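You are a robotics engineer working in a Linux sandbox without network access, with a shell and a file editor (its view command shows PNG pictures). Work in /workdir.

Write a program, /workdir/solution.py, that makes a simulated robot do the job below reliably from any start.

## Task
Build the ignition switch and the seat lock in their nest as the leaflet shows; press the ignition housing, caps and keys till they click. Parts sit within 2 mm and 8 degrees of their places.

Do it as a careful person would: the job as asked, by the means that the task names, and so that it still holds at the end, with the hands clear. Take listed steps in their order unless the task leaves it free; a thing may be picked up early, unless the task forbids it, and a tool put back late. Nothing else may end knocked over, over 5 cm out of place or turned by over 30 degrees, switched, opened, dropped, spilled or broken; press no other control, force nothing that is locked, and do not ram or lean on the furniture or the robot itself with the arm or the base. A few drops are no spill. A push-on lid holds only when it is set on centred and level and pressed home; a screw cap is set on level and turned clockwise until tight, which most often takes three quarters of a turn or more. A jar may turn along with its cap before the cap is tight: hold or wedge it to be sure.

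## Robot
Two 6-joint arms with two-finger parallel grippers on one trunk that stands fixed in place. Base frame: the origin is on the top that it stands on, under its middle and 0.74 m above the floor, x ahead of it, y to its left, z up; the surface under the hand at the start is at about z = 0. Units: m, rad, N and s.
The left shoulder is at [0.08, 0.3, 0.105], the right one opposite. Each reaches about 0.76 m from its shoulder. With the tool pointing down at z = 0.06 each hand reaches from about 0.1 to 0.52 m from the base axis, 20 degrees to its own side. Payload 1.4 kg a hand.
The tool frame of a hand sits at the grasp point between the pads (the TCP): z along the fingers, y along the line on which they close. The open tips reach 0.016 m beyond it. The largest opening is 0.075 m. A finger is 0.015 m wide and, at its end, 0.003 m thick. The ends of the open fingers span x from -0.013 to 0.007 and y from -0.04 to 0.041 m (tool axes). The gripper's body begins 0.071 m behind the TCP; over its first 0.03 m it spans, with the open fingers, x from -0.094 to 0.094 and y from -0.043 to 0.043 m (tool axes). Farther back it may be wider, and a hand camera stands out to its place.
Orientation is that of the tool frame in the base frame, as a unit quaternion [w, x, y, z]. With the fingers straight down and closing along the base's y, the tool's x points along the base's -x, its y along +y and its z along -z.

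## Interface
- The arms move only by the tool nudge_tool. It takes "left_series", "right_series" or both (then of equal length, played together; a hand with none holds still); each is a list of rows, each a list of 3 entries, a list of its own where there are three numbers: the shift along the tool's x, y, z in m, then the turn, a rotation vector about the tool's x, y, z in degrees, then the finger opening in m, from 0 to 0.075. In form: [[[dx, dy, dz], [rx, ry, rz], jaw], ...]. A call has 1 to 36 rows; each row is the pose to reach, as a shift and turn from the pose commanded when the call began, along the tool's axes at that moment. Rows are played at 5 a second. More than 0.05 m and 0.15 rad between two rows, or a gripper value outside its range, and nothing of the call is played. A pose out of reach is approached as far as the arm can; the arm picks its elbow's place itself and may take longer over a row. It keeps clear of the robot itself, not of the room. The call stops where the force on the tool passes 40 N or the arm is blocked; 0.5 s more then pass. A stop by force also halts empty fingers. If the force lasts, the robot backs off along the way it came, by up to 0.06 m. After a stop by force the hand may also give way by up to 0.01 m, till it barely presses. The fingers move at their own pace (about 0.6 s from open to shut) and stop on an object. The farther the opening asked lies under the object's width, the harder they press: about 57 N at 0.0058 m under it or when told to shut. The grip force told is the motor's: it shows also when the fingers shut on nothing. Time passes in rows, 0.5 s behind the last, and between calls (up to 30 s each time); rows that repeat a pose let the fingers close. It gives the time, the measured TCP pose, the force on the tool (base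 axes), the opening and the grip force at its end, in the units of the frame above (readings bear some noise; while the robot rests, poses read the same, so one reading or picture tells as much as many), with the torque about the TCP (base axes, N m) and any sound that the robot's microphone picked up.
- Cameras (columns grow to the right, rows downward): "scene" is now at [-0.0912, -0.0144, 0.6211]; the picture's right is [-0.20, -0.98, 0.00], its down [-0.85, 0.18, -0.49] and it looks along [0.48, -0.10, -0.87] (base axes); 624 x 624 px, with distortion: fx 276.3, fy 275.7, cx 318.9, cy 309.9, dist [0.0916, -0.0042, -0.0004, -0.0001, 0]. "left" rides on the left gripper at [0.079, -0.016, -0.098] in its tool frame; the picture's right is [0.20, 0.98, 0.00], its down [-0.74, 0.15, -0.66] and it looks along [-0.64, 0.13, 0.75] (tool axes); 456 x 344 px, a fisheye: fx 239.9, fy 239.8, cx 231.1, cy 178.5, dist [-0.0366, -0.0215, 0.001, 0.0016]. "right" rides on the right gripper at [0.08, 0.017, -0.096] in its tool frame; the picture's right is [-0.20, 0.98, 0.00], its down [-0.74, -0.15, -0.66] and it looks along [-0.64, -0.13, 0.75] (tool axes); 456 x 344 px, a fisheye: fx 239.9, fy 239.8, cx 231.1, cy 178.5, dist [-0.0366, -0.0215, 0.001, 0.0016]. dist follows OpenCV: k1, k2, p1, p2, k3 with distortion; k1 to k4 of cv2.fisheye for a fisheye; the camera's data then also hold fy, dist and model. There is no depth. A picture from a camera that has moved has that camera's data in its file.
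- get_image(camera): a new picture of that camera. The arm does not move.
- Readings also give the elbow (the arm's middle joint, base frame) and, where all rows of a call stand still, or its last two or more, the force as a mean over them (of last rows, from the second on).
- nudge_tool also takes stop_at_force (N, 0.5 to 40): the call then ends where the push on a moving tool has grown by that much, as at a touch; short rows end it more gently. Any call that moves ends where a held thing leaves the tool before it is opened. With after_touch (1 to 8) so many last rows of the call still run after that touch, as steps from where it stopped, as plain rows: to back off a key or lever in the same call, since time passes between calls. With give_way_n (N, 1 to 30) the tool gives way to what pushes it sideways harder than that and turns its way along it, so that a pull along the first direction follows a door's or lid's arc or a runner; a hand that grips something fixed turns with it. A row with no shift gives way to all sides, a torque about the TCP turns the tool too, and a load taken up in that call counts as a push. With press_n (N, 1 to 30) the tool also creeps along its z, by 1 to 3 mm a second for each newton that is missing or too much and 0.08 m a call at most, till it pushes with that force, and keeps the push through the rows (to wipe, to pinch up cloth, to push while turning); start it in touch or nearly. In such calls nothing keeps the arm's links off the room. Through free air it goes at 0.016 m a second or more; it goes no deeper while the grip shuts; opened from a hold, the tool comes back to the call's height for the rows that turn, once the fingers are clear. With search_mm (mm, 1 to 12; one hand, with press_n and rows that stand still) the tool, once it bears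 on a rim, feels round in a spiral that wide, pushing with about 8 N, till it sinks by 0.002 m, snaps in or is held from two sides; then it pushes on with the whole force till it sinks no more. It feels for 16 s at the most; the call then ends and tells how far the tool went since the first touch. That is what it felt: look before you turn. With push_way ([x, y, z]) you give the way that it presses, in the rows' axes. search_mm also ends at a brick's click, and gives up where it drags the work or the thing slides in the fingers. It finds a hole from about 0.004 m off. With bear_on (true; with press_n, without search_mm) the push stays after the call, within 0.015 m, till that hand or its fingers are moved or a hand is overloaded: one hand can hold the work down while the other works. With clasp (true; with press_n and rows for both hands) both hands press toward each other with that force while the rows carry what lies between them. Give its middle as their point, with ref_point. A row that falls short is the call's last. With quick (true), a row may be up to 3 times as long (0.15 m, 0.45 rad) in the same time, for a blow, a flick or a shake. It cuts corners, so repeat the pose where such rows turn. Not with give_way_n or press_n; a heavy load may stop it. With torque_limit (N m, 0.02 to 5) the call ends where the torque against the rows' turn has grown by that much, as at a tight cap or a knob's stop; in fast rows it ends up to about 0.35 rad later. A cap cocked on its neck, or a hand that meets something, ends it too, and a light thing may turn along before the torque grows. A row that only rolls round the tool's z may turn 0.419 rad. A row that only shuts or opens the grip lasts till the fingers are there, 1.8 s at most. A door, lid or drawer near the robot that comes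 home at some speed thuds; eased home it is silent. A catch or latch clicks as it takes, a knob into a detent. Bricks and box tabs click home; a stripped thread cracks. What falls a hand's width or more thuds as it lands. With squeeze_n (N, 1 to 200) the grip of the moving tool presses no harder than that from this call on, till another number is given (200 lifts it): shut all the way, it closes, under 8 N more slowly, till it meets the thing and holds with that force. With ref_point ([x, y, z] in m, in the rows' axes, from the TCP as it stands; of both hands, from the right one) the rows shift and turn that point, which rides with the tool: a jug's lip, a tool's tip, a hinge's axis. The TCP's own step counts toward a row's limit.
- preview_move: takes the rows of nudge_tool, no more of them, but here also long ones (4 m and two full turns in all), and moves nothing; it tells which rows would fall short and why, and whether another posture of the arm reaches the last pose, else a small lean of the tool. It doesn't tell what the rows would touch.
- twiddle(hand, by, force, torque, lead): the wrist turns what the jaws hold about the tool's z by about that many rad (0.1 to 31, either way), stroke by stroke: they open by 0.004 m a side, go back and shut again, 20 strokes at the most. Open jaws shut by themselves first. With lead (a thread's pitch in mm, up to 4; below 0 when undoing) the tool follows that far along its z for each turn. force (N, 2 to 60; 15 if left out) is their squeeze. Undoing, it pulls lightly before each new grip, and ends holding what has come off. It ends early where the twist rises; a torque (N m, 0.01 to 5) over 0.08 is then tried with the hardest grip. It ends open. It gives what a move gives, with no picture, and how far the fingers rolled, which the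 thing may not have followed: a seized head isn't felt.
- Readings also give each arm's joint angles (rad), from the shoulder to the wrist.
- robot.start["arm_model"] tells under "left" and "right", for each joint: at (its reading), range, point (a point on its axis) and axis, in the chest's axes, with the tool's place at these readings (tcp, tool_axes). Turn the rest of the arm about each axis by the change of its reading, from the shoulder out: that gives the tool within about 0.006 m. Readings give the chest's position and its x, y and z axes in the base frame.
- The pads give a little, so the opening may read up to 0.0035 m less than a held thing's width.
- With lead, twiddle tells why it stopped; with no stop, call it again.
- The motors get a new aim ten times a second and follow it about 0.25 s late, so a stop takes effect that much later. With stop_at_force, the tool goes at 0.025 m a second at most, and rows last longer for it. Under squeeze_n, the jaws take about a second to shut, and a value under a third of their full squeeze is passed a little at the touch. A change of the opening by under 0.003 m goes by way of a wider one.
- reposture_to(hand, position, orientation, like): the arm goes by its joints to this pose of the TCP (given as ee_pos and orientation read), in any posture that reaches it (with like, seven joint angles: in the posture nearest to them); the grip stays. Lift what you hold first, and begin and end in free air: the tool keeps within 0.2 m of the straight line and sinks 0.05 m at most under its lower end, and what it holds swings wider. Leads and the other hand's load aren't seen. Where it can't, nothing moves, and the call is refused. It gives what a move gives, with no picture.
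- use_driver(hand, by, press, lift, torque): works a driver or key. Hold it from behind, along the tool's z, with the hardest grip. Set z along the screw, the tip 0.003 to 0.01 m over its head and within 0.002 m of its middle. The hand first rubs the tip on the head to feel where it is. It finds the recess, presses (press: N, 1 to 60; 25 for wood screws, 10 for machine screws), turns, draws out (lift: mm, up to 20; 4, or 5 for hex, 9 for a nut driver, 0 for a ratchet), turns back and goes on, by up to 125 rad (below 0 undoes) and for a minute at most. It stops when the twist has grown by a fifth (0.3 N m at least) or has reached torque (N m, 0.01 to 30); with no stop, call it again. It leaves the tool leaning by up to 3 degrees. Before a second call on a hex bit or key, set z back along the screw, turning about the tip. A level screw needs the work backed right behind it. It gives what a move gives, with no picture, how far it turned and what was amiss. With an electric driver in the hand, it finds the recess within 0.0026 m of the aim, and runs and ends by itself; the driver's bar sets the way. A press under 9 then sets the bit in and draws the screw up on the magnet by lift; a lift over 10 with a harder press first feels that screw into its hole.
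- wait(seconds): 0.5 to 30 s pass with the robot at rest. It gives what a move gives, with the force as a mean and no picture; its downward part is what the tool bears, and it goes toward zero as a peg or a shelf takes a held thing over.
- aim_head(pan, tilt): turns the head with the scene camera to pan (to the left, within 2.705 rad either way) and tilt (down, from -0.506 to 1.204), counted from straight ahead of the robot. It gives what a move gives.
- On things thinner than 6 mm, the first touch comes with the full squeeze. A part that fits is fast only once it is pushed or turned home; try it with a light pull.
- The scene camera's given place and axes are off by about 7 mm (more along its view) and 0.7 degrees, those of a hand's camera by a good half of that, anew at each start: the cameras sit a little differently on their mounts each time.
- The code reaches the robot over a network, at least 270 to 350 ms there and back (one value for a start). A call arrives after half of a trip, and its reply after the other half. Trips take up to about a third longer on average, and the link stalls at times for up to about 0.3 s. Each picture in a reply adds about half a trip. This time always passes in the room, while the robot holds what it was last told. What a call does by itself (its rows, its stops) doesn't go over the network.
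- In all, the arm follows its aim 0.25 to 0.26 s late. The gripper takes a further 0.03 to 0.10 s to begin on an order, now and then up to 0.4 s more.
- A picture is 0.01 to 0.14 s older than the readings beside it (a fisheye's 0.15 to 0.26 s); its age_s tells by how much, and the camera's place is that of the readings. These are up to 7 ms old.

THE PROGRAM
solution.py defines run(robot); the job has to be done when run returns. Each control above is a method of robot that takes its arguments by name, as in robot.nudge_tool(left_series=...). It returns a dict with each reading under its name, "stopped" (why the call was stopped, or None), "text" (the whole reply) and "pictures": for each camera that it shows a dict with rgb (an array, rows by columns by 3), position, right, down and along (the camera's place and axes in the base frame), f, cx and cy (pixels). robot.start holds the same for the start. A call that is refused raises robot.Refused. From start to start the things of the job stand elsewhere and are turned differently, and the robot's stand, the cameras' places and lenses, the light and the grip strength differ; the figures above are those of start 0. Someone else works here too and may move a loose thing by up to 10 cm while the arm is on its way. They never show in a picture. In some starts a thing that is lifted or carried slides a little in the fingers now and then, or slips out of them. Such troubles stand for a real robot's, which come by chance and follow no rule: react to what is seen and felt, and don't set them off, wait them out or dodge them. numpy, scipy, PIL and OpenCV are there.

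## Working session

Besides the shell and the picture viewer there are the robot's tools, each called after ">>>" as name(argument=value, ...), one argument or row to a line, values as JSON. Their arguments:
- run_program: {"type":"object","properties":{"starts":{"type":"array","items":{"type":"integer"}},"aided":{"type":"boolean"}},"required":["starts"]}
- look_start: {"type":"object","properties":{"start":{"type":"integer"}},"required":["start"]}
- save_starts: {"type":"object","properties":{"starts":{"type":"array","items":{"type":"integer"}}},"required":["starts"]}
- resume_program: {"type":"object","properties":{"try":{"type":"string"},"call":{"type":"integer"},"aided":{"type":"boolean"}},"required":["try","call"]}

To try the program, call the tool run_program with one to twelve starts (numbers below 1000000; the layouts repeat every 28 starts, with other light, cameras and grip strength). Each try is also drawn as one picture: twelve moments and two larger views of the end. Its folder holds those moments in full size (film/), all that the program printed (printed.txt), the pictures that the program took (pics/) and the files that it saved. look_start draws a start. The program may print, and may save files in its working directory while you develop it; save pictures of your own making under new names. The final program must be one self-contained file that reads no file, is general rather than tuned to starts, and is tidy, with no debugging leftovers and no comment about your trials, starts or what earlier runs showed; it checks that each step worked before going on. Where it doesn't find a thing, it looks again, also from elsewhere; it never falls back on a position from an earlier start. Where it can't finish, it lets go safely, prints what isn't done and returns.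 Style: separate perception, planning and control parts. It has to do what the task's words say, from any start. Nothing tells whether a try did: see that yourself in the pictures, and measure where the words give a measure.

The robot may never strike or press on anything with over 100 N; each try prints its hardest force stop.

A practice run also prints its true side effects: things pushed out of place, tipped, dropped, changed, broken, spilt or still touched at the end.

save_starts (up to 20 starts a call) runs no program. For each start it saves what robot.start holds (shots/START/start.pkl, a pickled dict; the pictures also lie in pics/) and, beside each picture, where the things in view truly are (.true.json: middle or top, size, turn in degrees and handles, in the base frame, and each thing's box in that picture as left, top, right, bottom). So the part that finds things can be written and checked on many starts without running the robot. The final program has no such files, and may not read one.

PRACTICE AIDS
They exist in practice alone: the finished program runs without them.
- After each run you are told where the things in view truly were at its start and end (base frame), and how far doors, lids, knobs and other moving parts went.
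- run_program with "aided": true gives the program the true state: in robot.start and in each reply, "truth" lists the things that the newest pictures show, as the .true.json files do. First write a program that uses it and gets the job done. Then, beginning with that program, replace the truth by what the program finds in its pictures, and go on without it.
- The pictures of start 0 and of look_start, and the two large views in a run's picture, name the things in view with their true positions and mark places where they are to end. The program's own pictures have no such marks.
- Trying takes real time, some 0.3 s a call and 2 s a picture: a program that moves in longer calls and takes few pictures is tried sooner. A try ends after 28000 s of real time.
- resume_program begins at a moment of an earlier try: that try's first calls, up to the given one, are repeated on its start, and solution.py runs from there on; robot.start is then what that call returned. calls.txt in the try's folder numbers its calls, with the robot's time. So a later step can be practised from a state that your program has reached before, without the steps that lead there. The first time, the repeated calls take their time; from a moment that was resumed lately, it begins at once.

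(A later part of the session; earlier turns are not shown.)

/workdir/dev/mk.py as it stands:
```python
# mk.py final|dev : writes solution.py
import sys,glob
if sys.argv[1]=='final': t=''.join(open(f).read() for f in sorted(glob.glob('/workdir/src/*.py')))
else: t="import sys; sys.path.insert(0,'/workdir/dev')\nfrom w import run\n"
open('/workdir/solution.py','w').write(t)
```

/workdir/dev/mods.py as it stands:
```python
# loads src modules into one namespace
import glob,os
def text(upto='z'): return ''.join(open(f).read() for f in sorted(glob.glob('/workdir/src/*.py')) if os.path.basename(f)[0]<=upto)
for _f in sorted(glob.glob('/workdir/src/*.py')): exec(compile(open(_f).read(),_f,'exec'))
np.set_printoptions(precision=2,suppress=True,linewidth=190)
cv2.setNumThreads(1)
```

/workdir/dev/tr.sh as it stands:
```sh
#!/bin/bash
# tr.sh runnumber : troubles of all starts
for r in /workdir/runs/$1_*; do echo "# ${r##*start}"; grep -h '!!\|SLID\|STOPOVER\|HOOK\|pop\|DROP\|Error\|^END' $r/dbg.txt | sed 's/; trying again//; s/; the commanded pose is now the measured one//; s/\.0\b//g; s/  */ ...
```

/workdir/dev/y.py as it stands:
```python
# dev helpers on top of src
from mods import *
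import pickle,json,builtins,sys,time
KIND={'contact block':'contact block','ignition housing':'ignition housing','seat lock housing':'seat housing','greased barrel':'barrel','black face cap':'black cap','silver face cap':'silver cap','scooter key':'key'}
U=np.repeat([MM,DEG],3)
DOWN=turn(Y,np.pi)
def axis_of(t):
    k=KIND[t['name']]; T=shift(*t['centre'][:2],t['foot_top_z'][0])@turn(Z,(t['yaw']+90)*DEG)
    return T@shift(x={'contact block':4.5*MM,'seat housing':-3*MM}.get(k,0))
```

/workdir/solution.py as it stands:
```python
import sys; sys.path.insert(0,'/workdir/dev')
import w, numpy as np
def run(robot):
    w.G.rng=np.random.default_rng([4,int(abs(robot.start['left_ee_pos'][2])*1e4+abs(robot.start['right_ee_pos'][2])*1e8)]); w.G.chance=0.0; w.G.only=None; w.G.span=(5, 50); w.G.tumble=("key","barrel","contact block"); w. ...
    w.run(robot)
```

```bash
cd /workdir; sed -n 1,245p src/g_bench.py
```

```text
# ======================================================================== perception: the parts

STOCK = {"contact block": 1, "ignition housing": 1, "seat housing": 1, "barrel": 2,
         "black cap": 1, "silver cap": 1, "key": 2}
CAPS = ("black cap", "silver cap")
TURNED = ("barrel", *CAPS)      # their outlines do not show how they are turned
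ROUND = 24
SYMMETRY = {"contact block": 1, "ignition housing": 2, "seat housing": 1, "barrel": 2,
            "black cap": ROUND, "silver cap": ROUND, "key": 2}
PADS = shift(z=12 * MM)     # where the fingers' pads bear on a part, in the tool's frame


def spreads(*numbers):
    """Three shifts in millimetres and three turns in degrees."""
    return np.array(numbers) * np.repeat([MM, DEG], 3)


def lowest(shape, pose):
    return apply(pose, shape.corners)[:, 2].min()


def resting(shape, attitude, spot):
    """The pose in which the shape rests on the mat in this attitude, its middle over the spot."""
    pose = attitude @ shift(*-shape.middle)
    return shift(*spot, -lowest(shape, pose)) @ pose


def rolls_of(kind):
    """The turns about a part's own axis that look different."""
    return [turn(Z, angle * DEG) for angle in range(0, 1 if kind in TURNED else 360 // SYMMETRY[kind], 30)]


@cache
def lying(kind):
    """The attitudes, apart from their headings, in which a part lies firmly on its side."""
    shape, order = SHAPES[kind], ROUND if kind in TURNED else SYMMETRY[kind]
    planes, centre = ConvexHull(shape.corners).equations, shape.centre
    heights = -planes @ np.append(centre, 1)
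    feet = centre + planes[:, :3] * heights[:, None]
    firm = ((feet @ planes[:, :3].T + planes[:, 3]).max(1) < 0.02 * MM) & (np.abs(planes[:, 2]) < 0.9)
    firm &= heights < heights[firm].min() + (9 if kind == "key" else 4) * MM
    found = []
    for k in sorted(np.flatnonzero(firm), key=heights.__getitem__):
        tilt, roll = np.arccos(-planes[k, 2]), -heading(planes[k])
        if all(np.hypot(tilt - a, wrap(roll - b, 2 * np.pi / order)) > 20 * DEG for a, b in found):
            found.append((tilt, roll))
    return [turn(Y, tilt) @ turn(Z, roll) for tilt, roll in found]


def attitudes(kind, fallen):
    """The ways in which a part may rest: for each, the part at all its headings."""
    ways = [rolls_of(kind)] if kind != "key" else []
    if fallen:
        ways += [[turn(Z, angle * DEG) @ attitude for angle in range(0, 360, 20)] for attitude in lying(kind)]
        if kind != "key":
            ways.append([roll @ turn(X, np.pi) for roll in rolls_of(kind)])
    return ways


def along_ray(view, shape, pose, height=0.0):
    """The pose moved toward the camera or away, till the shape's lowest point is at this height."""
    ray = apply(pose, shape.middle) - view.eye
    return frame(origin=ray * (height - lowest(shape, pose)) / min(ray[2], -1e-3)) @ pose


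@cache
def uppers(kind):
    """The directions in a part that may point straight up while it rests on the mat."""
    rolls = np.linspace(0, 2 * np.pi, 180 if kind in TURNED else SYMMETRY[kind], endpoint=False)
    return np.array([Z, -Z] + [(attitude @ turn(Z, roll))[2, :3] for attitude in lying(kind) for roll in rolls])


def levelled(kind, pose):
    """The pose, tipped about the part's middle into an attitude of rest, if one is near."""
    up = pose[:3, :3] @ max(uppers(kind), key=pose[2, :3].dot)
    middle = shift(*SHAPES[kind].middle)
    return twist_about(pose @ middle, np.append(np.zeros(3), np.cross(up, Z) * (up[2] > 0.9))) @ inverse(middle)


def covariance_about(pivot, spread, pose):
    """The covariance, in a pose's own axes, of shifts along the pivot's axes and turns about them."""
    carry = adjoint(inverse(pose) @ pivot)
    return carry * spread ** 2 @ carry.T


def keyway(view, pose):
    """The shift and the turn within a barrel's face that bring its dark slot to where it is seen, or None."""
    cell, top = 0.3 * MM, SHAPES["barrel"].high
    if unit(apply(inverse(pose), view.eye) - top)[2] < 0.3:
        return None
    x, y = np.mgrid[-30:31, -30:31] * cell
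    face = np.log(sample(view.rgb.mean(2), view.pixels(apply(pose, np.dstack([x, y, 0 * x + top[2]])))) + 8)
    x, y = x[12:-12, 12:-12], y[12:-12, 12:-12]
    disc = (np.hypot(x, y) < 5.3 * MM).astype(np.float32)
    best = Match(0.7, None)
    for angle in np.arange(-90, 90, 1.5) * DEG:
        along, across = x * np.cos(angle) + y * np.sin(angle), y * np.cos(angle) - x * np.sin(angle)
        slot = np.clip((np.abs(along) - 4 * MM) / (1.5 * MM), -0.5, 0.5) - 0.5
        slot *= 0.5 - np.clip((np.abs(across) - 1.1 * MM) / (1.5 * MM), -0.5, 0.5)
        scores = cv2.matchTemplate(face, slot.astype(np.float32), cv2.TM_CCOEFF_NORMED, mask=disc)
        _, score, _, where = cv2.minMaxLoc(np.nan_to_num(scores, posinf=0))
        if score > best.score:
            best = Match(score, shift(*(np.array(where[::-1]) - 12) * cell) @ turn(Z, angle))
    return best.pose


def is_grazing(view, pose):
    """Whether the view is too flat to tell how far away a thing rests."""
    return unit(view.eye - pose[:3, 3])[2] < 0.6


def is_mirroring(view, kind, pose):
    """Whether this is a part that mirrors the room, which no model shows.  A barrel is known by its blue collar."""
    if kind != "barrel":
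        return kind == "silver cap"
    angles = heading(apply(inverse(pose), view.eye)) + np.linspace(-0.6, 0.6, 5)
    rings = np.array([[(radius * np.cos(a), radius * np.sin(a), z) for a in angles] for radius, z in ((7.5, 31), (6.2, 20))])
    collar, shank = sample(view.tones, view.pixels(apply(pose, rings * MM)))[..., 1].mean(1)
    return collar < min(shank, 0) - 0.2


def fit_part(view, kind, pose, pivot, spread, hiding, backdrop=(), start=None, across=(40, 80)):
    """The fit of a part that may be shifted along the pivot's axes, and turned about them, by the spread."""
    shape = SHAPES[kind]

    def fit(pose, start, across):
        covariance = covariance_about(pivot, spread, pose)
        if kind in TURNED:
            covariance[5] = covariance[:, 5] = 0
            covariance[5, 5] = 1e-8
        ray = shape.middle - apply(inverse(pose), view.eye)
        misfit = covariance_about(shift(*shape.middle), spreads(0, 0, 0, 1.5, 1.5, 1), np.eye(4))
        misfit[:3, :3] += np.outer(ray, ray) * 0.012 ** 2
        return fit_pose(view, shape, pose, covariance, hiding, backdrop, start, across, misfit)

    first = fit(pose, start, across)
    slot = keyway(view, first.pose) if kind == "barrel" else None
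    return first if slot is None else fit(pose @ frame(slot[:3, :3]), first.pose @ slot, across[-1:])


def judge_among(view, bodies, hiding, backdrop=()):
    """A fitter on whose patch the gains of all these bodies can be compared."""
    step = max(0.7, view.size_of(bodies[0]) / 50)
    return Fitter(Patch(view, np.vstack(hulls_of(bodies)), 6 * step, step, hiding), backdrop)


def best_turned(view, kind, pose, hiding, backdrop=(), margin=0.0):
    """The pose turned about its own axis till its tab or its ears fit best, and better by the margin.

    A lug that would face the camera has to show: where nothing does, it is behind the part.
    """
    if kind in TURNED or kind == "key":
        return pose
    shape, toward = SHAPES[kind], unit((view.eye - pose[:3, 3]) * (1, 1, 0)) * (kind == "seat housing")
    poses = [pose @ turn(Z, angle * DEG) for angle in range(0, 360 // SYMMETRY[kind], 15)]
    judge = judge_among(view, [Body(shape, each) for each in poses], hiding, backdrop)
    gains = np.array([judge.gain(shape, each) - 0.006 * toward @ each[:3, 0] for each in poses])
    return poses[gains.argmax() * (gains.max() > gains[0] + margin)]


def upended(shape, pose):
    return pose @ shift(*shape.middle) @ turn(X, np.pi) @ shift(*-shape.middle)


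def end_evidence(view, body, hiding):
    """How much better the shades within a cap's outline suit its pose than the upended one."""
    shape, pose = body
    corners, step = apply(pose, shape.corners), max(0.6, view.size_of(body) / 50)
    patch = Patch(view, corners, 3, step, hiding)
    outline = cv2.convexHull(np.int32((view.pixels(corners) - patch.low) / step + 0.5))
    inside = cv2.erode(cv2.fillConvexPoly(np.zeros_like(patch.valid), outline, 1), np.ones((7, 7))) * patch.valid > 0
    if inside.sum() < 300:
        return 0.0
    light = np.log(view.rgb.mean(2) + 8)
    seen = np.array([sample(light, patch.grid + move)[inside] for move in product((-1, 0, 1), repeat=2)]).T

    def unexplained(pose):
        face = shape.render(pose, view.eye, patch.rays)[1]
        basis = blur(np.float32(face[..., None] == np.unique(face)), 1 / step)[inside]
        return ((seen - basis @ np.linalg.lstsq(basis, seen, rcond=1e-4)[0]).var(0) / (seen.var(0) + 1e-9)).min() + 1e-3

    return np.log(unexplained(upended(shape, pose)) / unexplained(pose))


def fit_on_mat(view, kind, pose, hiding, across):
    """The fit of a part that rests on the mat at about this pose."""
    standing = abs(pose[2, 2]) > 0.9
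    tip = 0.5 if standing else 2 if kind in (*TURNED, "key") else 6
    spread = spreads(4, 4, 1.5, tip, tip, 15)

    def fit(pose, across):
        pose = along_ray(view, SHAPES[kind], levelled(kind, pose))
        return fit_part(view, kind, pose, frame(origin=apply(pose, SHAPES[kind].middle)), spread, hiding, across=across)

    first = fit(pose, across)
    if first.likeness < 0.4 or kind in TURNED or not standing:
        return first
    return fit(best_turned(view, kind, first.pose, hiding), across[-1:])


def stays_put(before, view, body, hiding):
    """Whether a held body shows in a view just where it did in an earlier one."""
    patch = Patch(before, apply(body.pose, body.shape.corners), 2, 1, hiding)
    patch.valid *= cv2.erode(np.float32(body.shape.render(body.pose, before.eye, patch.rays)[1] >= 0), np.ones((3, 3)))
    then, now = (blur(np.log(each.rgb + 8) @ np.float32([[1, 6], [1, 0], [1, -6]]), 0.7) for each in (before, view))

    def pattern(image, move):
        return unit(patch.detail(sample(image, patch.grid + move), 3).ravel())

    moves = np.array(list(product(range(-3, 4), range(-14, 15))))
    likeness = np.array([pattern(now, move) for move in moves]) @ pattern(then, 0)
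    return likeness[np.abs(moves).max(1) <= 1].max() > max(0.4, likeness.max() - 0.03)


def classify(view, spot, candidates, hiding):
    """For each kind, how well it matches what lies at a spot on the mat, and in which pose.

    The candidates are pairs of a kind and its attitudes.
    """
    pixel = np.linalg.norm(view.eye - (*spot, 0)) / view.focal[0]
    fits = []
    for kind, way in candidates:
        shape = SHAPES[kind]
        poses = [resting(shape, attitude, spot) for attitude in way]
        match = best_match(view, shape, poses, 25 * MM / pixel, hiding, toll=0.12)
        fits.append((kind, fit_on_mat(view, kind, match.pose, hiding, (30, 60))))
    step = max(0.7, MM / pixel)
    corners = np.vstack([apply(fit.pose, SHAPES[kind].corners) for kind, fit in fits])
    judge = Fitter(Patch(view, corners, 7 * step, step, hiding))
    matches = {}
    for kind, fit in fits:      # a kind's upright attitude comes first, and is the likelier one
        shape = SHAPES[kind]
        painted = best_match(view, shape, [fit.pose], 1.5, hiding, view.size_of(Body(shape, fit.pose)) / max(0.8, step))
        score = 0.4 * fit.likeness + 0.2 * painted.score + 0.4 * judge.gain(shape, fit.pose)
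        score += (0.2 if kind == "barrel" else 0.06) * is_mirroring(view, kind, fit.pose)
        rival = matches.get(kind)
        if fit.visible > 0.4 and (rival is None or score > rival.score + 0.08 * (rival.pose[2, 2] > 0.9)):
            matches[kind] = Match(score, fit.pose)
    return matches


# ======================================================================== perception: a part fallen among other things
```

```bash
cd /workdir; sed -n 392,420p src/g_bench.py; sed -n 484,512p src/g_bench.py; sed -n 599,769p src/g_bench.py
```

```text
class Part:
    """A loose thing with its match for each kind: in the open, or hemmed in, perhaps by a fixture that is a landmark."""

    def __init__(self, matches, hemmed=False, fixture=None):
        self.matches, self.hemmed, self.fixture = matches, hemmed, fixture
        self.kind = max(matches, key=lambda kind: matches[kind].score)
        self.facing = 0.2 * (self.pose[:3, 2] + Z)      # where its top faces, by the weight of all evidence

    @property
    def pose(self):
        return self.matches[self.kind].pose

    @pose.setter
    def pose(self, pose):
        self.matches[self.kind] = self.matches[self.kind]._replace(pose=pose)

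    @property
    def score(self):
        return self.matches[self.kind].score

    @property
    def body(self):
        return Body(SHAPES[self.kind], self.pose)

    @property
    def spot(self):
        return apply(self.pose, self.body.shape.middle)[:2]


    def parts_of(self, kind):
        return [part for part in self.assigned() if part.kind == kind]

    def add_part(self, kind, pose, fixture):
        self.parts.append(Part({kind: Match(1, pose)}, True, fixture))

    def add_built(self, kind, pose):
        self.built.append(Body(SHAPES[kind], pose))
        self.stock[kind] -= 1

    def expect(self, kind, spot):
        """Notes that a part should have come to rest about here, in whatever attitude."""
        self.dropped.add(kind)
        self.blanks.clear()
        gap = min(flat_gap(hull, spot) for hull in hulls_of(self.fixtures.values()))
        self.last_seen, self.suspects = spot, [spot] * bool(gap < 40 * MM)
        self.spots += [spot] * bool(gap > 20 * MM)

    def forget(self, part):
        """Leaves it to the next look what there is in a part's place."""
        self.parts.remove(part)
        self.last_seen = part.spot
        (self.suspects if part.hemmed else self.spots).append(part.spot)

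    def dismiss(self, spot):
        self.spots = [other for other in self.spots if other is not spot]
        self.blanks.append(spot)

    def start_afresh(self):
    def in_clear_view(self, view, spot):
        room = Body(Shape([Cone(BLACK, 0, 30, 25)]), shift(*spot))
        return (np.linalg.norm(view.eye - room.pose[:3, 3]) < 0.3 and view.shows(room.pose[:3, 3], 50) and
                Patch(view, apply(room.pose, room.shape.corners), 0, 2, view.fingers + self.bodies()).valid.mean() > 0.85)

    def examine(self, view, spot):
        """Settles what lies at a spot; the part, if it is one."""
        candidates = [(kind, way) for kind, count in self.stock.items() if count
                      for way in attitudes(kind, kind in self.dropped)]
        matches = classify(view, spot, candidates, view.fingers + self.bodies()) if candidates else {}
        if max((match.score for match in matches.values()), default=0) < self.LEAST_SCORE:
            self.dismiss(spot)
            return None
        part = Part(matches)
        self.spots = [other for other in self.spots if other is not spot and np.linalg.norm(other - part.spot) > 30 * MM]
        self.parts.append(part)
        self.confirm_end(view, part)
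        return part

    def confirm_end(self, view, part):
        """Whether a part has its top where it was thought to be; a fallen cap that has not is noted the other way round."""
        if part.kind not in self.dropped.intersection(CAPS):
            return True
        part.facing += end_evidence(view, part.body, view.fingers + self.near(part.pose, but=part)) * part.pose[:3, 2]
        if part.facing @ part.pose[:3, 2] > 0:
            return True
        part.pose = upended(*part.body)
        return False

    def look_round(self, view, spot):
        """Examines the odd spots in clear view: all round if a part is missing, else near the spot."""
        self.note_spots(view, spot, 0.1 if self.complete() else 0.16)
        for other in list(self.spots):
            if any(other is left for left in self.spots) and self.in_clear_view(view, other):
                self.examine(view, other)

    def review(self, view, part):
        """Takes a second look at a part, which may have been moved, and round it; the part as it is now."""
        if part.hemmed or is_grazing(view, part.pose):
            again = part if self.pinpoint(view, part) else None
        else:
            self.forget(part)
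            again = self.examine(view, self.spots[-1])
            if again and np.linalg.norm(again.spot - part.spot) < 10 * MM:
                for kind in again.matches.keys() & part.matches.keys():
                    score = 0.6 * again.matches[kind].score + 0.4 * part.matches[kind].score
                    again.matches[kind] = again.matches[kind]._replace(score=score)
                again.facing = 0.7 * part.facing
                self.confirm_end(view, again)
        self.look_round(view, part.spot)
        return again

    def pinpoint(self, view, part):
        """Refines a part's pose from close by; whether it is as it was thought to be.  It is forgotten if it is gone."""
        kind, others = part.kind, self.near(part.pose, but=part)
        if part.fixture:
            self.sight_fixture(view, part.fixture)
            pose = best_turned(view, kind, part.pose, view.fingers, others, 0.08)
            fit = fit_part(view, kind, pose, pose, spreads(0.6, 0.6, 0.6, 1, 1, 3), view.fingers, others)
        else:
            hiding, backdrop = (view.fingers, others) if part.hemmed else (view.fingers + others, ())
            pose = best_match(view, SHAPES[kind], [part.pose], 8, hiding, across=60).pose
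            if part.hemmed or is_grazing(view, part.pose):
                pose = best_turned(view, kind, pose, hiding, backdrop, 0.08)
                pivot = pose @ shift(*SHAPES[kind].middle)
                fit = fit_part(view, kind, pose, pivot, spreads(1.5, 1.5, 1.5, 2, 2, 3), hiding, backdrop)
            else:
                fit = fit_on_mat(view, kind, pose, hiding, (40, 80))
        allowance = (0.6 if kind == "barrel" else 0.2) * is_mirroring(view, kind, fit.pose) + 0.1 * (kind == "key")
        if fit.likeness + allowance < 0.4:
            self.forget(part)
            return False
        if part.fixture != "key holder":
            part.pose = fit.pose
        return self.confirm_end(view, part)

    def locate(self, views, kind, spot, likely):
        """Looks for a part round a spot that several views show, among the things that stand there."""
        if kind == "key" and "key holder" in self.fixtures:
            likely = likely + [self.fixtures["key holder"].pose @ slot for slot in self.KEY_SLOTS]
        views = [self.calibration.place(view) for view in views]
        likely = [pose for pose in likely if np.linalg.norm(pose[:2, 3] - spot) < 0.1]
        match = search_round(views, kind, spot, self.bodies(), likely)
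        if match:
            middle = apply(match.pose, SHAPES[kind].middle)
            on_mat = resting(SHAPES[kind], frame(levelled(kind, match.pose)[:3, :3]), middle[:2])
            raised = middle[2] > apply(on_mat, SHAPES[kind].middle)[2] + 1.5 * MM
            self.add_part(kind, match.pose if raised else on_mat, self.landmark_near(middle[:2], 50 * MM))
            self.suspects.clear()

    # ---- from the hand cameras: the calibration

    def sight_fingers(self, view):
        """Learns how the camera sits on the hand, from the wide open fingers."""
        view = copy(view)
        view.pose, view.valid = self.calibration.mount(view.stance.hand), view.valid.copy()
        view.valid[215:] = 0
        shape = finger_shape(view.opening)
        start = best_match(view, shape, [np.eye(4)], 15, across=80).pose
        fit = fit_pose(view, shape, np.eye(4), spreads(4, 4, 4, 0.3, 0.3, 0.3), start=start, across=(60, 130, 260))
        if fit.likeness > 0.45:
            covariance = 4 * np.linalg.inv(fit.information + 1e3 * np.eye(6)) + np.diag(spreads(.3, .3, .3, .2, .2, .2) ** 2)
            self.calibration.add_sighting(view.stance, None, inverse(view.pose) @ fit.pose, covariance)

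    def sight_fixture(self, view, name, hiding=()):
        """Sharpens the calibration, and with it the view's pose, by a fixture; whether it was made out."""
        (shape, pose), number = self.fixtures[name], self.landmarks[name]
        self.calibration.place(view)
        doubt = self.calibration.doubt(view.stance, number)
        hiding = [*view.fingers, *hiding]
        others = [body for body in self.near(pose) if body.shape is not shape]
        start, across = pose, (80, 160)
        if np.diag(doubt)[:3].max() > (1.5 * MM) ** 2:
            poses = [pose @ turn(Z, yaw * DEG) for yaw in (-4, 0, 4)]
            start, across = best_match(view, shape, poses, 45, hiding + others, across=50).pose, (40, 80, 160)
        hiding += [Body(body.shape, start @ inverse(pose) @ body.pose) for body in others]
        spread = 9 * doubt + np.diag(spreads(1, 1, 1, 0.6, 0.6, 0.6) ** 2)
        fit = fit_pose(view, shape, pose, spread, hiding, start=start, across=across)
        if fit.likeness < 0.48:
            return False
        covariance = 4 * np.linalg.inv(fit.information + 100 * np.eye(6)) + np.diag(spreads(.05, .05, .05, .03, .03, .03) ** 2)
        self.calibration.add_sighting(view.stance, number, inverse(view.pose) @ fit.pose, covariance)
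        self.calibration.place(view)
        self.fixtures[name] = Body(shape, self.calibration.landmark(number))
        for part in self.parts:
            if part.fixture == name:
                part.pose = self.fixtures[name].pose @ inverse(pose) @ part.pose
        return True

    # ---- from the hand cameras: a part on its way

    def fit_held(self, view, kind, held, spread, start=None):
        pose, hiding = view.tool @ held, view.fingers * (kind != "key")
        spread = spread * (1, 1, 1, 1, 1, 0.1 if kind == "key" else 1)
        backdrop = self.near(pose) + view.fingers * (not hiding)
        return fit_part(view, kind, pose, view.tool @ PADS, spread, hiding, backdrop, start)

    def as_taken(self, view, load):
        """The load as it sits between the fingers before it is lifted."""
        held = inverse(view.tool) @ self.fit_held(view, load.kind, load.held, spreads(2, 0.5, 0.7, 0.7, 1.2, 6)).pose
        return load._replace(taken=held, held=held, view=view)

    def in_hand(self, view, load):
        """The load as it is now seen to sit in the hand: much as it was taken, unless it has slid."""
        kind, shape, pads = load.kind, SHAPES[load.kind], view.tool @ PADS
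        taken, key = view.tool @ load.taken, kind == "key"
        steady = self.fit_held(view, kind, load.taken, spreads(1, 0.4, 0.7, 0.5, 1.2, 5), view.tool @ load.held)
        moved = np.linalg.norm(np.subtract(*(view.pixels(apply(pose, shape.middle)) for pose in (steady.pose, taken))))
        narrower = view.opening < load.opening - MM
        if not narrower and stays_put(load.view, view, Body(shape, load.view.tool @ load.taken), load.view.fingers * (not key)):
            return load._replace(held=inverse(view.tool) @ steady.pose if moved < 2 else load.taken)
        start = steady.pose if moved > 3 else None
        if narrower or steady.likeness < 0.6:
            guesses = [shift(z=-drop * MM) @ pads @ turn(Y, angle * DEG) @ inverse(pads) @ taken
                       for drop in np.arange(-4.5, 25, 1.5) for angle in (-10, 0, 10)]
            judge = judge_among(view, [Body(shape, pose) for pose in guesses], view.fingers * (not key),
                                self.near(taken) + view.fingers * key)
            guess = max(guesses + [steady.pose], key=partial(judge.gain, shape))
            if narrower or judge.gain(shape, guess) > 1.3 * judge.gain(shape, steady.pose):
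                start = guess
        if start is None:
            return load._replace(held=inverse(view.tool) @ steady.pose)
        held = inverse(view.tool) @ self.fit_held(view, kind, load.taken, spreads(1.5, 0.5, 10, 0.7, 6, 6), start).pose
        return load._replace(opening=view.opening, taken=held, held=held, view=view)

    def in_nest(self, view, kind, pose):
        """The fit of a part that was let go at this pose in the nest, and whether the view shows it plainly."""
        self.sight_fixture(view, "nest", [Body(SHAPES[kind], pose)])
        fit = fit_part(view, kind, pose, pose, spreads(0.4, 0.4, 2.5, 1, 1, 8), view.fingers, self.near(pose))
        plain = fit.likeness > 0.5 and not is_grazing(view, pose)
        return fit, plain and (kind != "barrel" or keyway(view, fit.pose) is not None)
```

```bash
cd /workdir; dev/tr.sh 035 | awk '/# 1053/,/# 1056/'
```

```text
# 1053
!! contact block: the right arm has no clear way [49 127s]
HOOK in_nest AttributeError("'tuple' object has no attribute 'likeness'")
HOOK in_nest AttributeError("'tuple' object has no attribute 'likeness'")
DROP barrel [100. 103. 113.] lies [([9, 210, 17], 0), ([59, 109, 7], 88)]
!! ignition barrel: dropped on purpose [113 241s]
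HOOK in_nest AttributeError("'tuple' object has no attribute 'likeness'")
DROP barrel [-100. -151. 104.] lies [([-0, 33, 40], 0), ([-110, -150, 7], 88)]
!! seat lock barrel: dropped on purpose [149 310s]
 grip right cost 10.6 lean -14 > -10 STOPOVER 348s
!! seat lock barrel: stopped in row 1 (right hand): the force on the tool passed its limit at 40 N (the readings are from after the stop) [1
HOOK in_nest AttributeError("'tuple' object has no attribute 'likeness'")
DROP key [-102. 98. 112.] lies [([35, -229, 31], 0), ([-116, -14, 12], 94)]
!! ignition key: dropped on purpose [263 542s]
DROP key [-50. 151. 107.] lies [([1, 32, 56], 2), ([-67, 152, 3], 90)]
!! seat lock key: dropped on purpose [311 642s]
 grip left cost 13.4 lean 0 > 0 STOPOVER 650s
!! seat lock key: the fingers met something on their way to the key [343 698s]
 grip left cost 13 lean -0 > 0 STOPOVER 709s
 in hand #380 0.59 SLID open 19.9 [ 6. 0.7 4.1 -0.3 15.3 -0.1] {err [0.6 2.8 1.6] yaw -5 tilt 16/0} T [22.1 -0.8 30.6]
!! seat lock key: stopped in row 1 (left hand): the held thing left the tool [393 801s]
!! seat lock key: stopped in row 5 (left hand): the held thing left the tool [415 856s]
 grip right cost 14.3 lean -0 > 0 STOPOVER 915s
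!! seat lock key: the fingers met something on their way to the key [471 978s]
!! seat lock key: the fingers met something on their way to the key [481 993s]
 [499 1029s] stopped in row 2 (left hand): it sank and bears again, or is held from two sides {'the left tool went since the first touch': [
!! seat lock key: the seat lock key does not go home [501 1033s]
!! seat lock key: the grip on the key has the wrong width [529 1088s]
!! seat lock key: the key could not be gripped where it lay [553 1178s]
END 1178s
# 1056
```

```bash
cd /workdir; ls runs/035_start1053 | head -20; cat dev/w.py
```

```text
c135.pkl
c206.pkl
c229.pkl
c24.pkl
c250.pkl
c293.pkl
c553.pkl
c58.pkl
c79.pkl
c99.pkl
calls.txt
dbg.txt
film
film.png
log.pk
log1.pk
log2.pk
pics
printed.txt
snap.pk
# dev wrapper: logs, perception snapshots and checkpoints round the real program
from y import *
import mods,rec,traceback,os,copy as _copy
from rec import Rec
_dbg=None
def log(*a):
    global _dbg
    if _dbg is None: _dbg=open('dbg.txt','w') if '/runs/' in os.getcwd() else sys.stdout
    builtins.print(*a,file=_dbg,flush=True)
rec.print=log
class Abort(BaseException): pass
def both(*a):
    log('!!',*a,'[%d %.0fs]'%(G.robot.n,clock())); G.troubles+=1
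    if G.troubles>=G.most or clock()>G.limit: check(G.B,'abort'); raise Abort()
mods.print=both
G=type('G',(),dict(robot=None,nest=None,B=None,snap=None,troubles=0,most=9,limit=500,allow=520))
def clock(): return G.B.rig.reply.get('clock',0)
def vs(kind,pose,anykind=False):
    "estimate against the truth: middle xyz mm, yaw, true tilt"
    T=[t for t in (G.robot.truth or []) if t['name'] in KIND and (anykind or KIND[t['name']]==kind)]
    if not T or G.nest is None: return ''
    c=apply(pose,SHAPES[kind].middle); t=min(T,key=lambda t:np.linalg.norm(apply(G.nest,np.array(t['centre']))-c)); e=(c-apply(G.nest,np.array(t['centre'])))/MM
    y=wrap(heading(pose[:,0])/DEG-t['yaw']-90,360/SYMMETRY[kind])
    return '{%serr %s yaw %.0f tilt %.0f/%s}'%('' if KIND[t['name']]==kind else 'IS '+KIND[t['name']]+' ',e.round(1),y,tilt_of(pose)/DEG,t['tilt'])
def meta(v): return dict(n=v.n,off=getattr(G,'off',0),stance=v.stance,opening=v.opening,robot=v.robot)
def slim(b): b=_copy.copy(b); b.before=None; return b
def snap(name,bench,view,args):
    args=[a._replace(arm=None,view=None) if isinstance(a,Load) else a for a in args]
    if G.snap: G.snap.write(pickle.dumps((name,slim(bench),meta(view),args,G.robot.truth,G.nest))); G.snap.flush()
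def wrapm(cls,name,after=None,before=None):
    f=getattr(cls,name)
    def g(s,*a,**k):
        try: before and before(s,*a,**k)
        except Exception as e: log('HOOK',name,repr(e))
        r=f(s,*a,**k)
        try: after and after(r,s,*a,**k)
        except Exception as e: log('HOOK',name,repr(e))
        return r
    setattr(cls,name,g)
def _n(r,s,*a): r.n=G.robot.n
wrapm(Rig,'hand_view',_n)
for nm in ('examine','pinpoint','in_hand','in_nest','look_round','as_taken'): wrapm(Bench,nm,before=lambda s,v,*a,nm=nm:snap(nm,s,v,a))
_fp=mods.fit_pose
def fp(*a,**k): G.fit=_fp(*a,**k); G.likes=(getattr(G,'likes',[])+[round(float(G.fit.likeness),2)])[-6:]; return G.fit
mods.fit_pose=fp
_cl=mods.classify
def cl(*a): G.m=_cl(*a); return G.m
mods.classify=cl
top=lambda m:' '.join('%s %.2f'%(k[:6],v.score) for k,v in sorted(m.items(),key=lambda kv:-kv[1].score)[:3])
wrapm(Bench,'examine',lambda r,s,v,sp:log('  examine #%d'%v.n,(sp/MM).round(),'d %.0f'%(np.linalg.norm(v.eye[:2]-sp)/MM),top(G.m),vs(r.kind,r.pose,True) if r else 'BLANK'))
wrapm(Bench,'pinpoint',lambda r,s,v,p:log('  pinpoint #%d'%v.n,r,G.likes[-1],vs(p.kind,p.pose)))
def true_held(k,v,pose):
    T=[t for t in (G.robot.truth or []) if t['name'] in KIND and KIND[t['name']]==k]
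    if not T or G.nest is None: return ''
    c=min((apply(G.nest,np.array(t['centre'])) for t in T),key=lambda c:np.linalg.norm(c-pose[:3,3])); return (apply(inverse(v.tool),c)/MM).round(1)
def _ih(r,s,v,l):
    h,k=l.held,l.kind; z=shift(z=HOLDS[k][0].zs[0]*MM)
    log('  in hand #%d'%v.n,G.likes[-1],'SLID open %.1f'%(r.opening/MM) if r.taken is not l.taken else '',(adjoint(frame(h[:3,:3]))@untwist(inverse(h@z)@r.held@z)/U).round(1),vs(k,v.tool@r.held),'T',true_held(k,v,v.tool@r.held))
wrapm(Bench,'in_hand',_ih)
wrapm(Bench,'in_nest',lambda r,s,v,k,p:log('  in nest #%d'%v.n,'%.2f'%r[0].likeness,r[1],(untwist(inverse(G.step.home)@r[0].pose)/U).round(1),vs(k,r[0].pose)))
wrapm(Bench,'sight_fixture',lambda r,s,v,n,*a:log('  sight',n,r,G.likes[-1],(untwist(inverse(s.fixtures[n].pose)@G.fit.pose)/U).round(1)))
wrapm(Bench,'survey',lambda r,s,v:log('survey',list(s.fixtures),len(s.cartons),(np.array(s.spots)/MM).round().astype(int).tolist()))
def _la(s,sp):
    log(' look at',(sp/MM).round(),'%.0fs'%clock())
    if clock()>G.limit: check(s,'abort'); raise Abort()
wrapm(Builder,'look_at',before=_la)
wrapm(Builder,'approach',lambda r,s,st:log(' grip',r[1].arm.hand,'cost %.1f lean %.0f'%(r[1].cost,lean_of(r[0].pose@r[1].grips.poses[r[1].index])/DEG),'> %.0f'%(lean_of(r[1].place.pose@r[1].grips.poses[r[1].index])/DEG),'' if r[1].place.in_nest else 'STOPOVER','%.0fs'%clock()))
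def where(s,p): return (untwist(inverse(p.pose)@s.load.arm.pose@s.load.held)/U).round(1) if s.load else None
wrapm(Builder,'align',lambda r,s,st:log(' aligned',where(s,r),'%.0fs'%clock()))
_rs=mods.refine_starts
def rs(views,kind,starts,bodies):
    t0=time.process_time(); r=_rs(views,kind,starts,bodies); log('   candidate %.1f like %.2f room %.1f'%(r[0].score,r[1],room_for(SHAPES[kind],r[0].pose,bodies)),(apply(r[0].pose,SHAPES[kind].middle)/MM).round(),vs(kind,r[0].pose),'%.0fs'%(time.process_time()-t0)); return r
mods.refine_starts=rs
def _loc(s,views,*a):
    log('  locate',(a[1]/MM).round(),[v.n for v in views])
    if G.snap: G.snap.write(pickle.dumps(('locate',slim(s),meta(views[0]),[[meta(v) for v in views],*a],G.robot.truth,G.nest))); G.snap.flush()
wrapm(Bench,'locate',before=_loc)
wrapm(Bench,'as_taken',lambda r,s,v,l:log('  taken #%d open %.1f'%(v.n,l.opening/MM),G.likes[-1],(untwist(inverse(l.held)@r.held)/U).round(1),vs(l.kind,v.tool@r.held)))
wrapm(Builder,'lower',lambda r,s,p:log('  lowered',r,where(s,p)))
wrapm(Builder,'insert',lambda r,s,st,p:log(' inserted',r,where(s,p),'%.0fs'%clock()))
def check(s,tag):
    r=s.rig.robot; s.rig.robot=None; reply=s.rig.reply; s.rig.reply={k:v for k,v in reply.items() if k!='pictures'}
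    pickle.dump((s,G.nest,r.n),open('c%d.pkl'%r.n,'wb')); s.rig.robot=r; s.rig.reply=reply; log('==',tag,'call',r.n,'%.0fs'%clock())
def _b(s,st): G.step=st; check(s,st.name); G.troubles=0; G.limit=clock()+G.allow
wrapm(Builder,'build',before=_b)
def _init(r,s,robot): G.B=s
wrapm(Builder,'__init__',_init)
def begin(robot):
    G.robot=Rec(robot); G.snap=rec.Chunks('snap'); return G.robot
def run(robot):
    robot=begin(robot); T=robot.truth
    if T:
        key=max([t['centre'] for t in T if t['name']=='scooter key'],key=lambda c:c[1]); G.nest=inverse(shift(key[0]-.035,key[1]+.229,0))
    try: mods.run(robot)
    except Abort: builtins.print('ABORTED')
    except Exception as e: log(traceback.format_exc()); builtins.print('CRASH',repr(e)[:100])
    log('END %.0fs'%clock())
def restore(robot,f):
    B,G.nest,n=pickle.load(open(f,'rb')); robot=begin(robot); B.rig.robot=robot; robot.n=G.off=n; G.B=B; return B

# ---- drop experiments: the jaws are opened by the test rig at some moment of a carry, to try the recovery
G.decay=.3; G.chance=0; G.fuse=None; G.rng=np.random.default_rng(0); G.drops={}; G.only=None; G.span=(2,50)
def _fuse(r,s,v,l):
    G.fuse=None
    if G.rng.uniform()<G.chance*G.decay**G.drops.get(G.step.name,0) and (not G.only or G.step.kind in G.only): G.fuse=int(G.rng.integers(*G.span))
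wrapm(Bench,'as_taken',_fuse)
_call=Rig.call
def call(s,name,**k):
    L=G.B.load if G.B else None
    if name!='nudge_tool' or not L or G.fuse is None or 'press_n' in k: return _call(s,name,**k)
    key=L.arm.hand+'_series'; rows=k[key]
    if G.fuse>=len(rows): G.fuse-=len(rows); return _call(s,name,**k)
    rows=[[a,b,j if i<G.fuse else L.width+.005] for i,(a,b,j) in enumerate((rows+rows[-1:]*3)[:min(G.fuse+3,36)])]; G.fuse=None
    _call(s,name,**{key:rows}); L.arm.relax(); L.arm.rise(.02); L.arm.set_jaw(0); G.drops[G.step.name]=G.drops.get(G.step.name,0)+1
    s.picture('scene') if G.nest is not None else 0
    log('DROP',L.kind,(L.arm.pose[:3,3]/MM).round(),'lies',[((apply(G.nest,np.array(t['centre']))/MM).round().tolist(),t['tilt']) for t in G.robot.truth or [] if KIND.get(t['name'])==L.kind])
    raise Trouble('dropped on purpose')
Rig.call=call
# deceit: a lying cap's end is misjudged until it has been set down once
G.deceive=False; G.fooled=set()
_ee=mods.end_evidence
def ee(v,body,h):
    e=_ee(v,body,h); lying_=abs(body.pose[2,2])<.5; log('   end %.1f facing %.1f'%(e,unit(v.eye-body.pose[:3,3])@body.pose[:3,2]))
    if G.deceive and G.step.kind in CAPS and body.shape is SHAPES[G.step.kind]:
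        if lying_ and (G.step.kind,1) not in G.fooled: G.fooled.add((G.step.kind,0)); return -2*e
        if (G.step.kind,0) in G.fooled and not lying_: G.fooled.add((G.step.kind,1))
    return e
mods.end_evidence=ee
# tumble: the part is let fall over the open mat from a leaning hand
G.tumble=()
_put=Builder.put
def put(s,st):
    if st.kind in G.tumble and not G.drops.get(st.name):
        G.drops[st.name]=1; L=s.load; P=s.planner(); sp=P.free_spots(); sp=sp[(np.linalg.norm(sp,axis=1)<.2)&(sp[:,0]>-.11)]
        pose=P.first_possible(L.arm,[downward((*sp[G.rng.integers(len(sp))],G.rng.uniform(.06,.12)),G.rng.uniform(0,6.3),G.rng.choice([-1,1])*G.rng.uniform(.8,1.2))@turn(Z,G.rng.choice([0,0,1.2])) for _ in range(600)])
        if pose is not None:
            s.move(L.arm,pose); L.arm.set_jaw(L.width+.012); L.arm.set_jaw(0); s.rig.picture('scene')
            log('DROP',L.kind,(L.arm.pose[:3,3]/MM).round(),'lies',[((apply(G.nest,np.array(t['centre']))/MM).round().tolist(),t['tilt']) for t in G.robot.truth or [] if KIND.get(t['name'])==L.kind])
            raise Trouble('dropped on purpose')
    return _put(s,st)
Builder.put=put
```

```bash
cd /workdir; cp -r src dev/src_ctx10; python dev/mk.py dev; cat solution.py; df -h /workdir | tail -1; du -sh runs
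```

```text
import sys; sys.path.insert(0,'/workdir/dev')
from w import run
/dev/vda        252G   13G   69G  16% /
11G	runs
```

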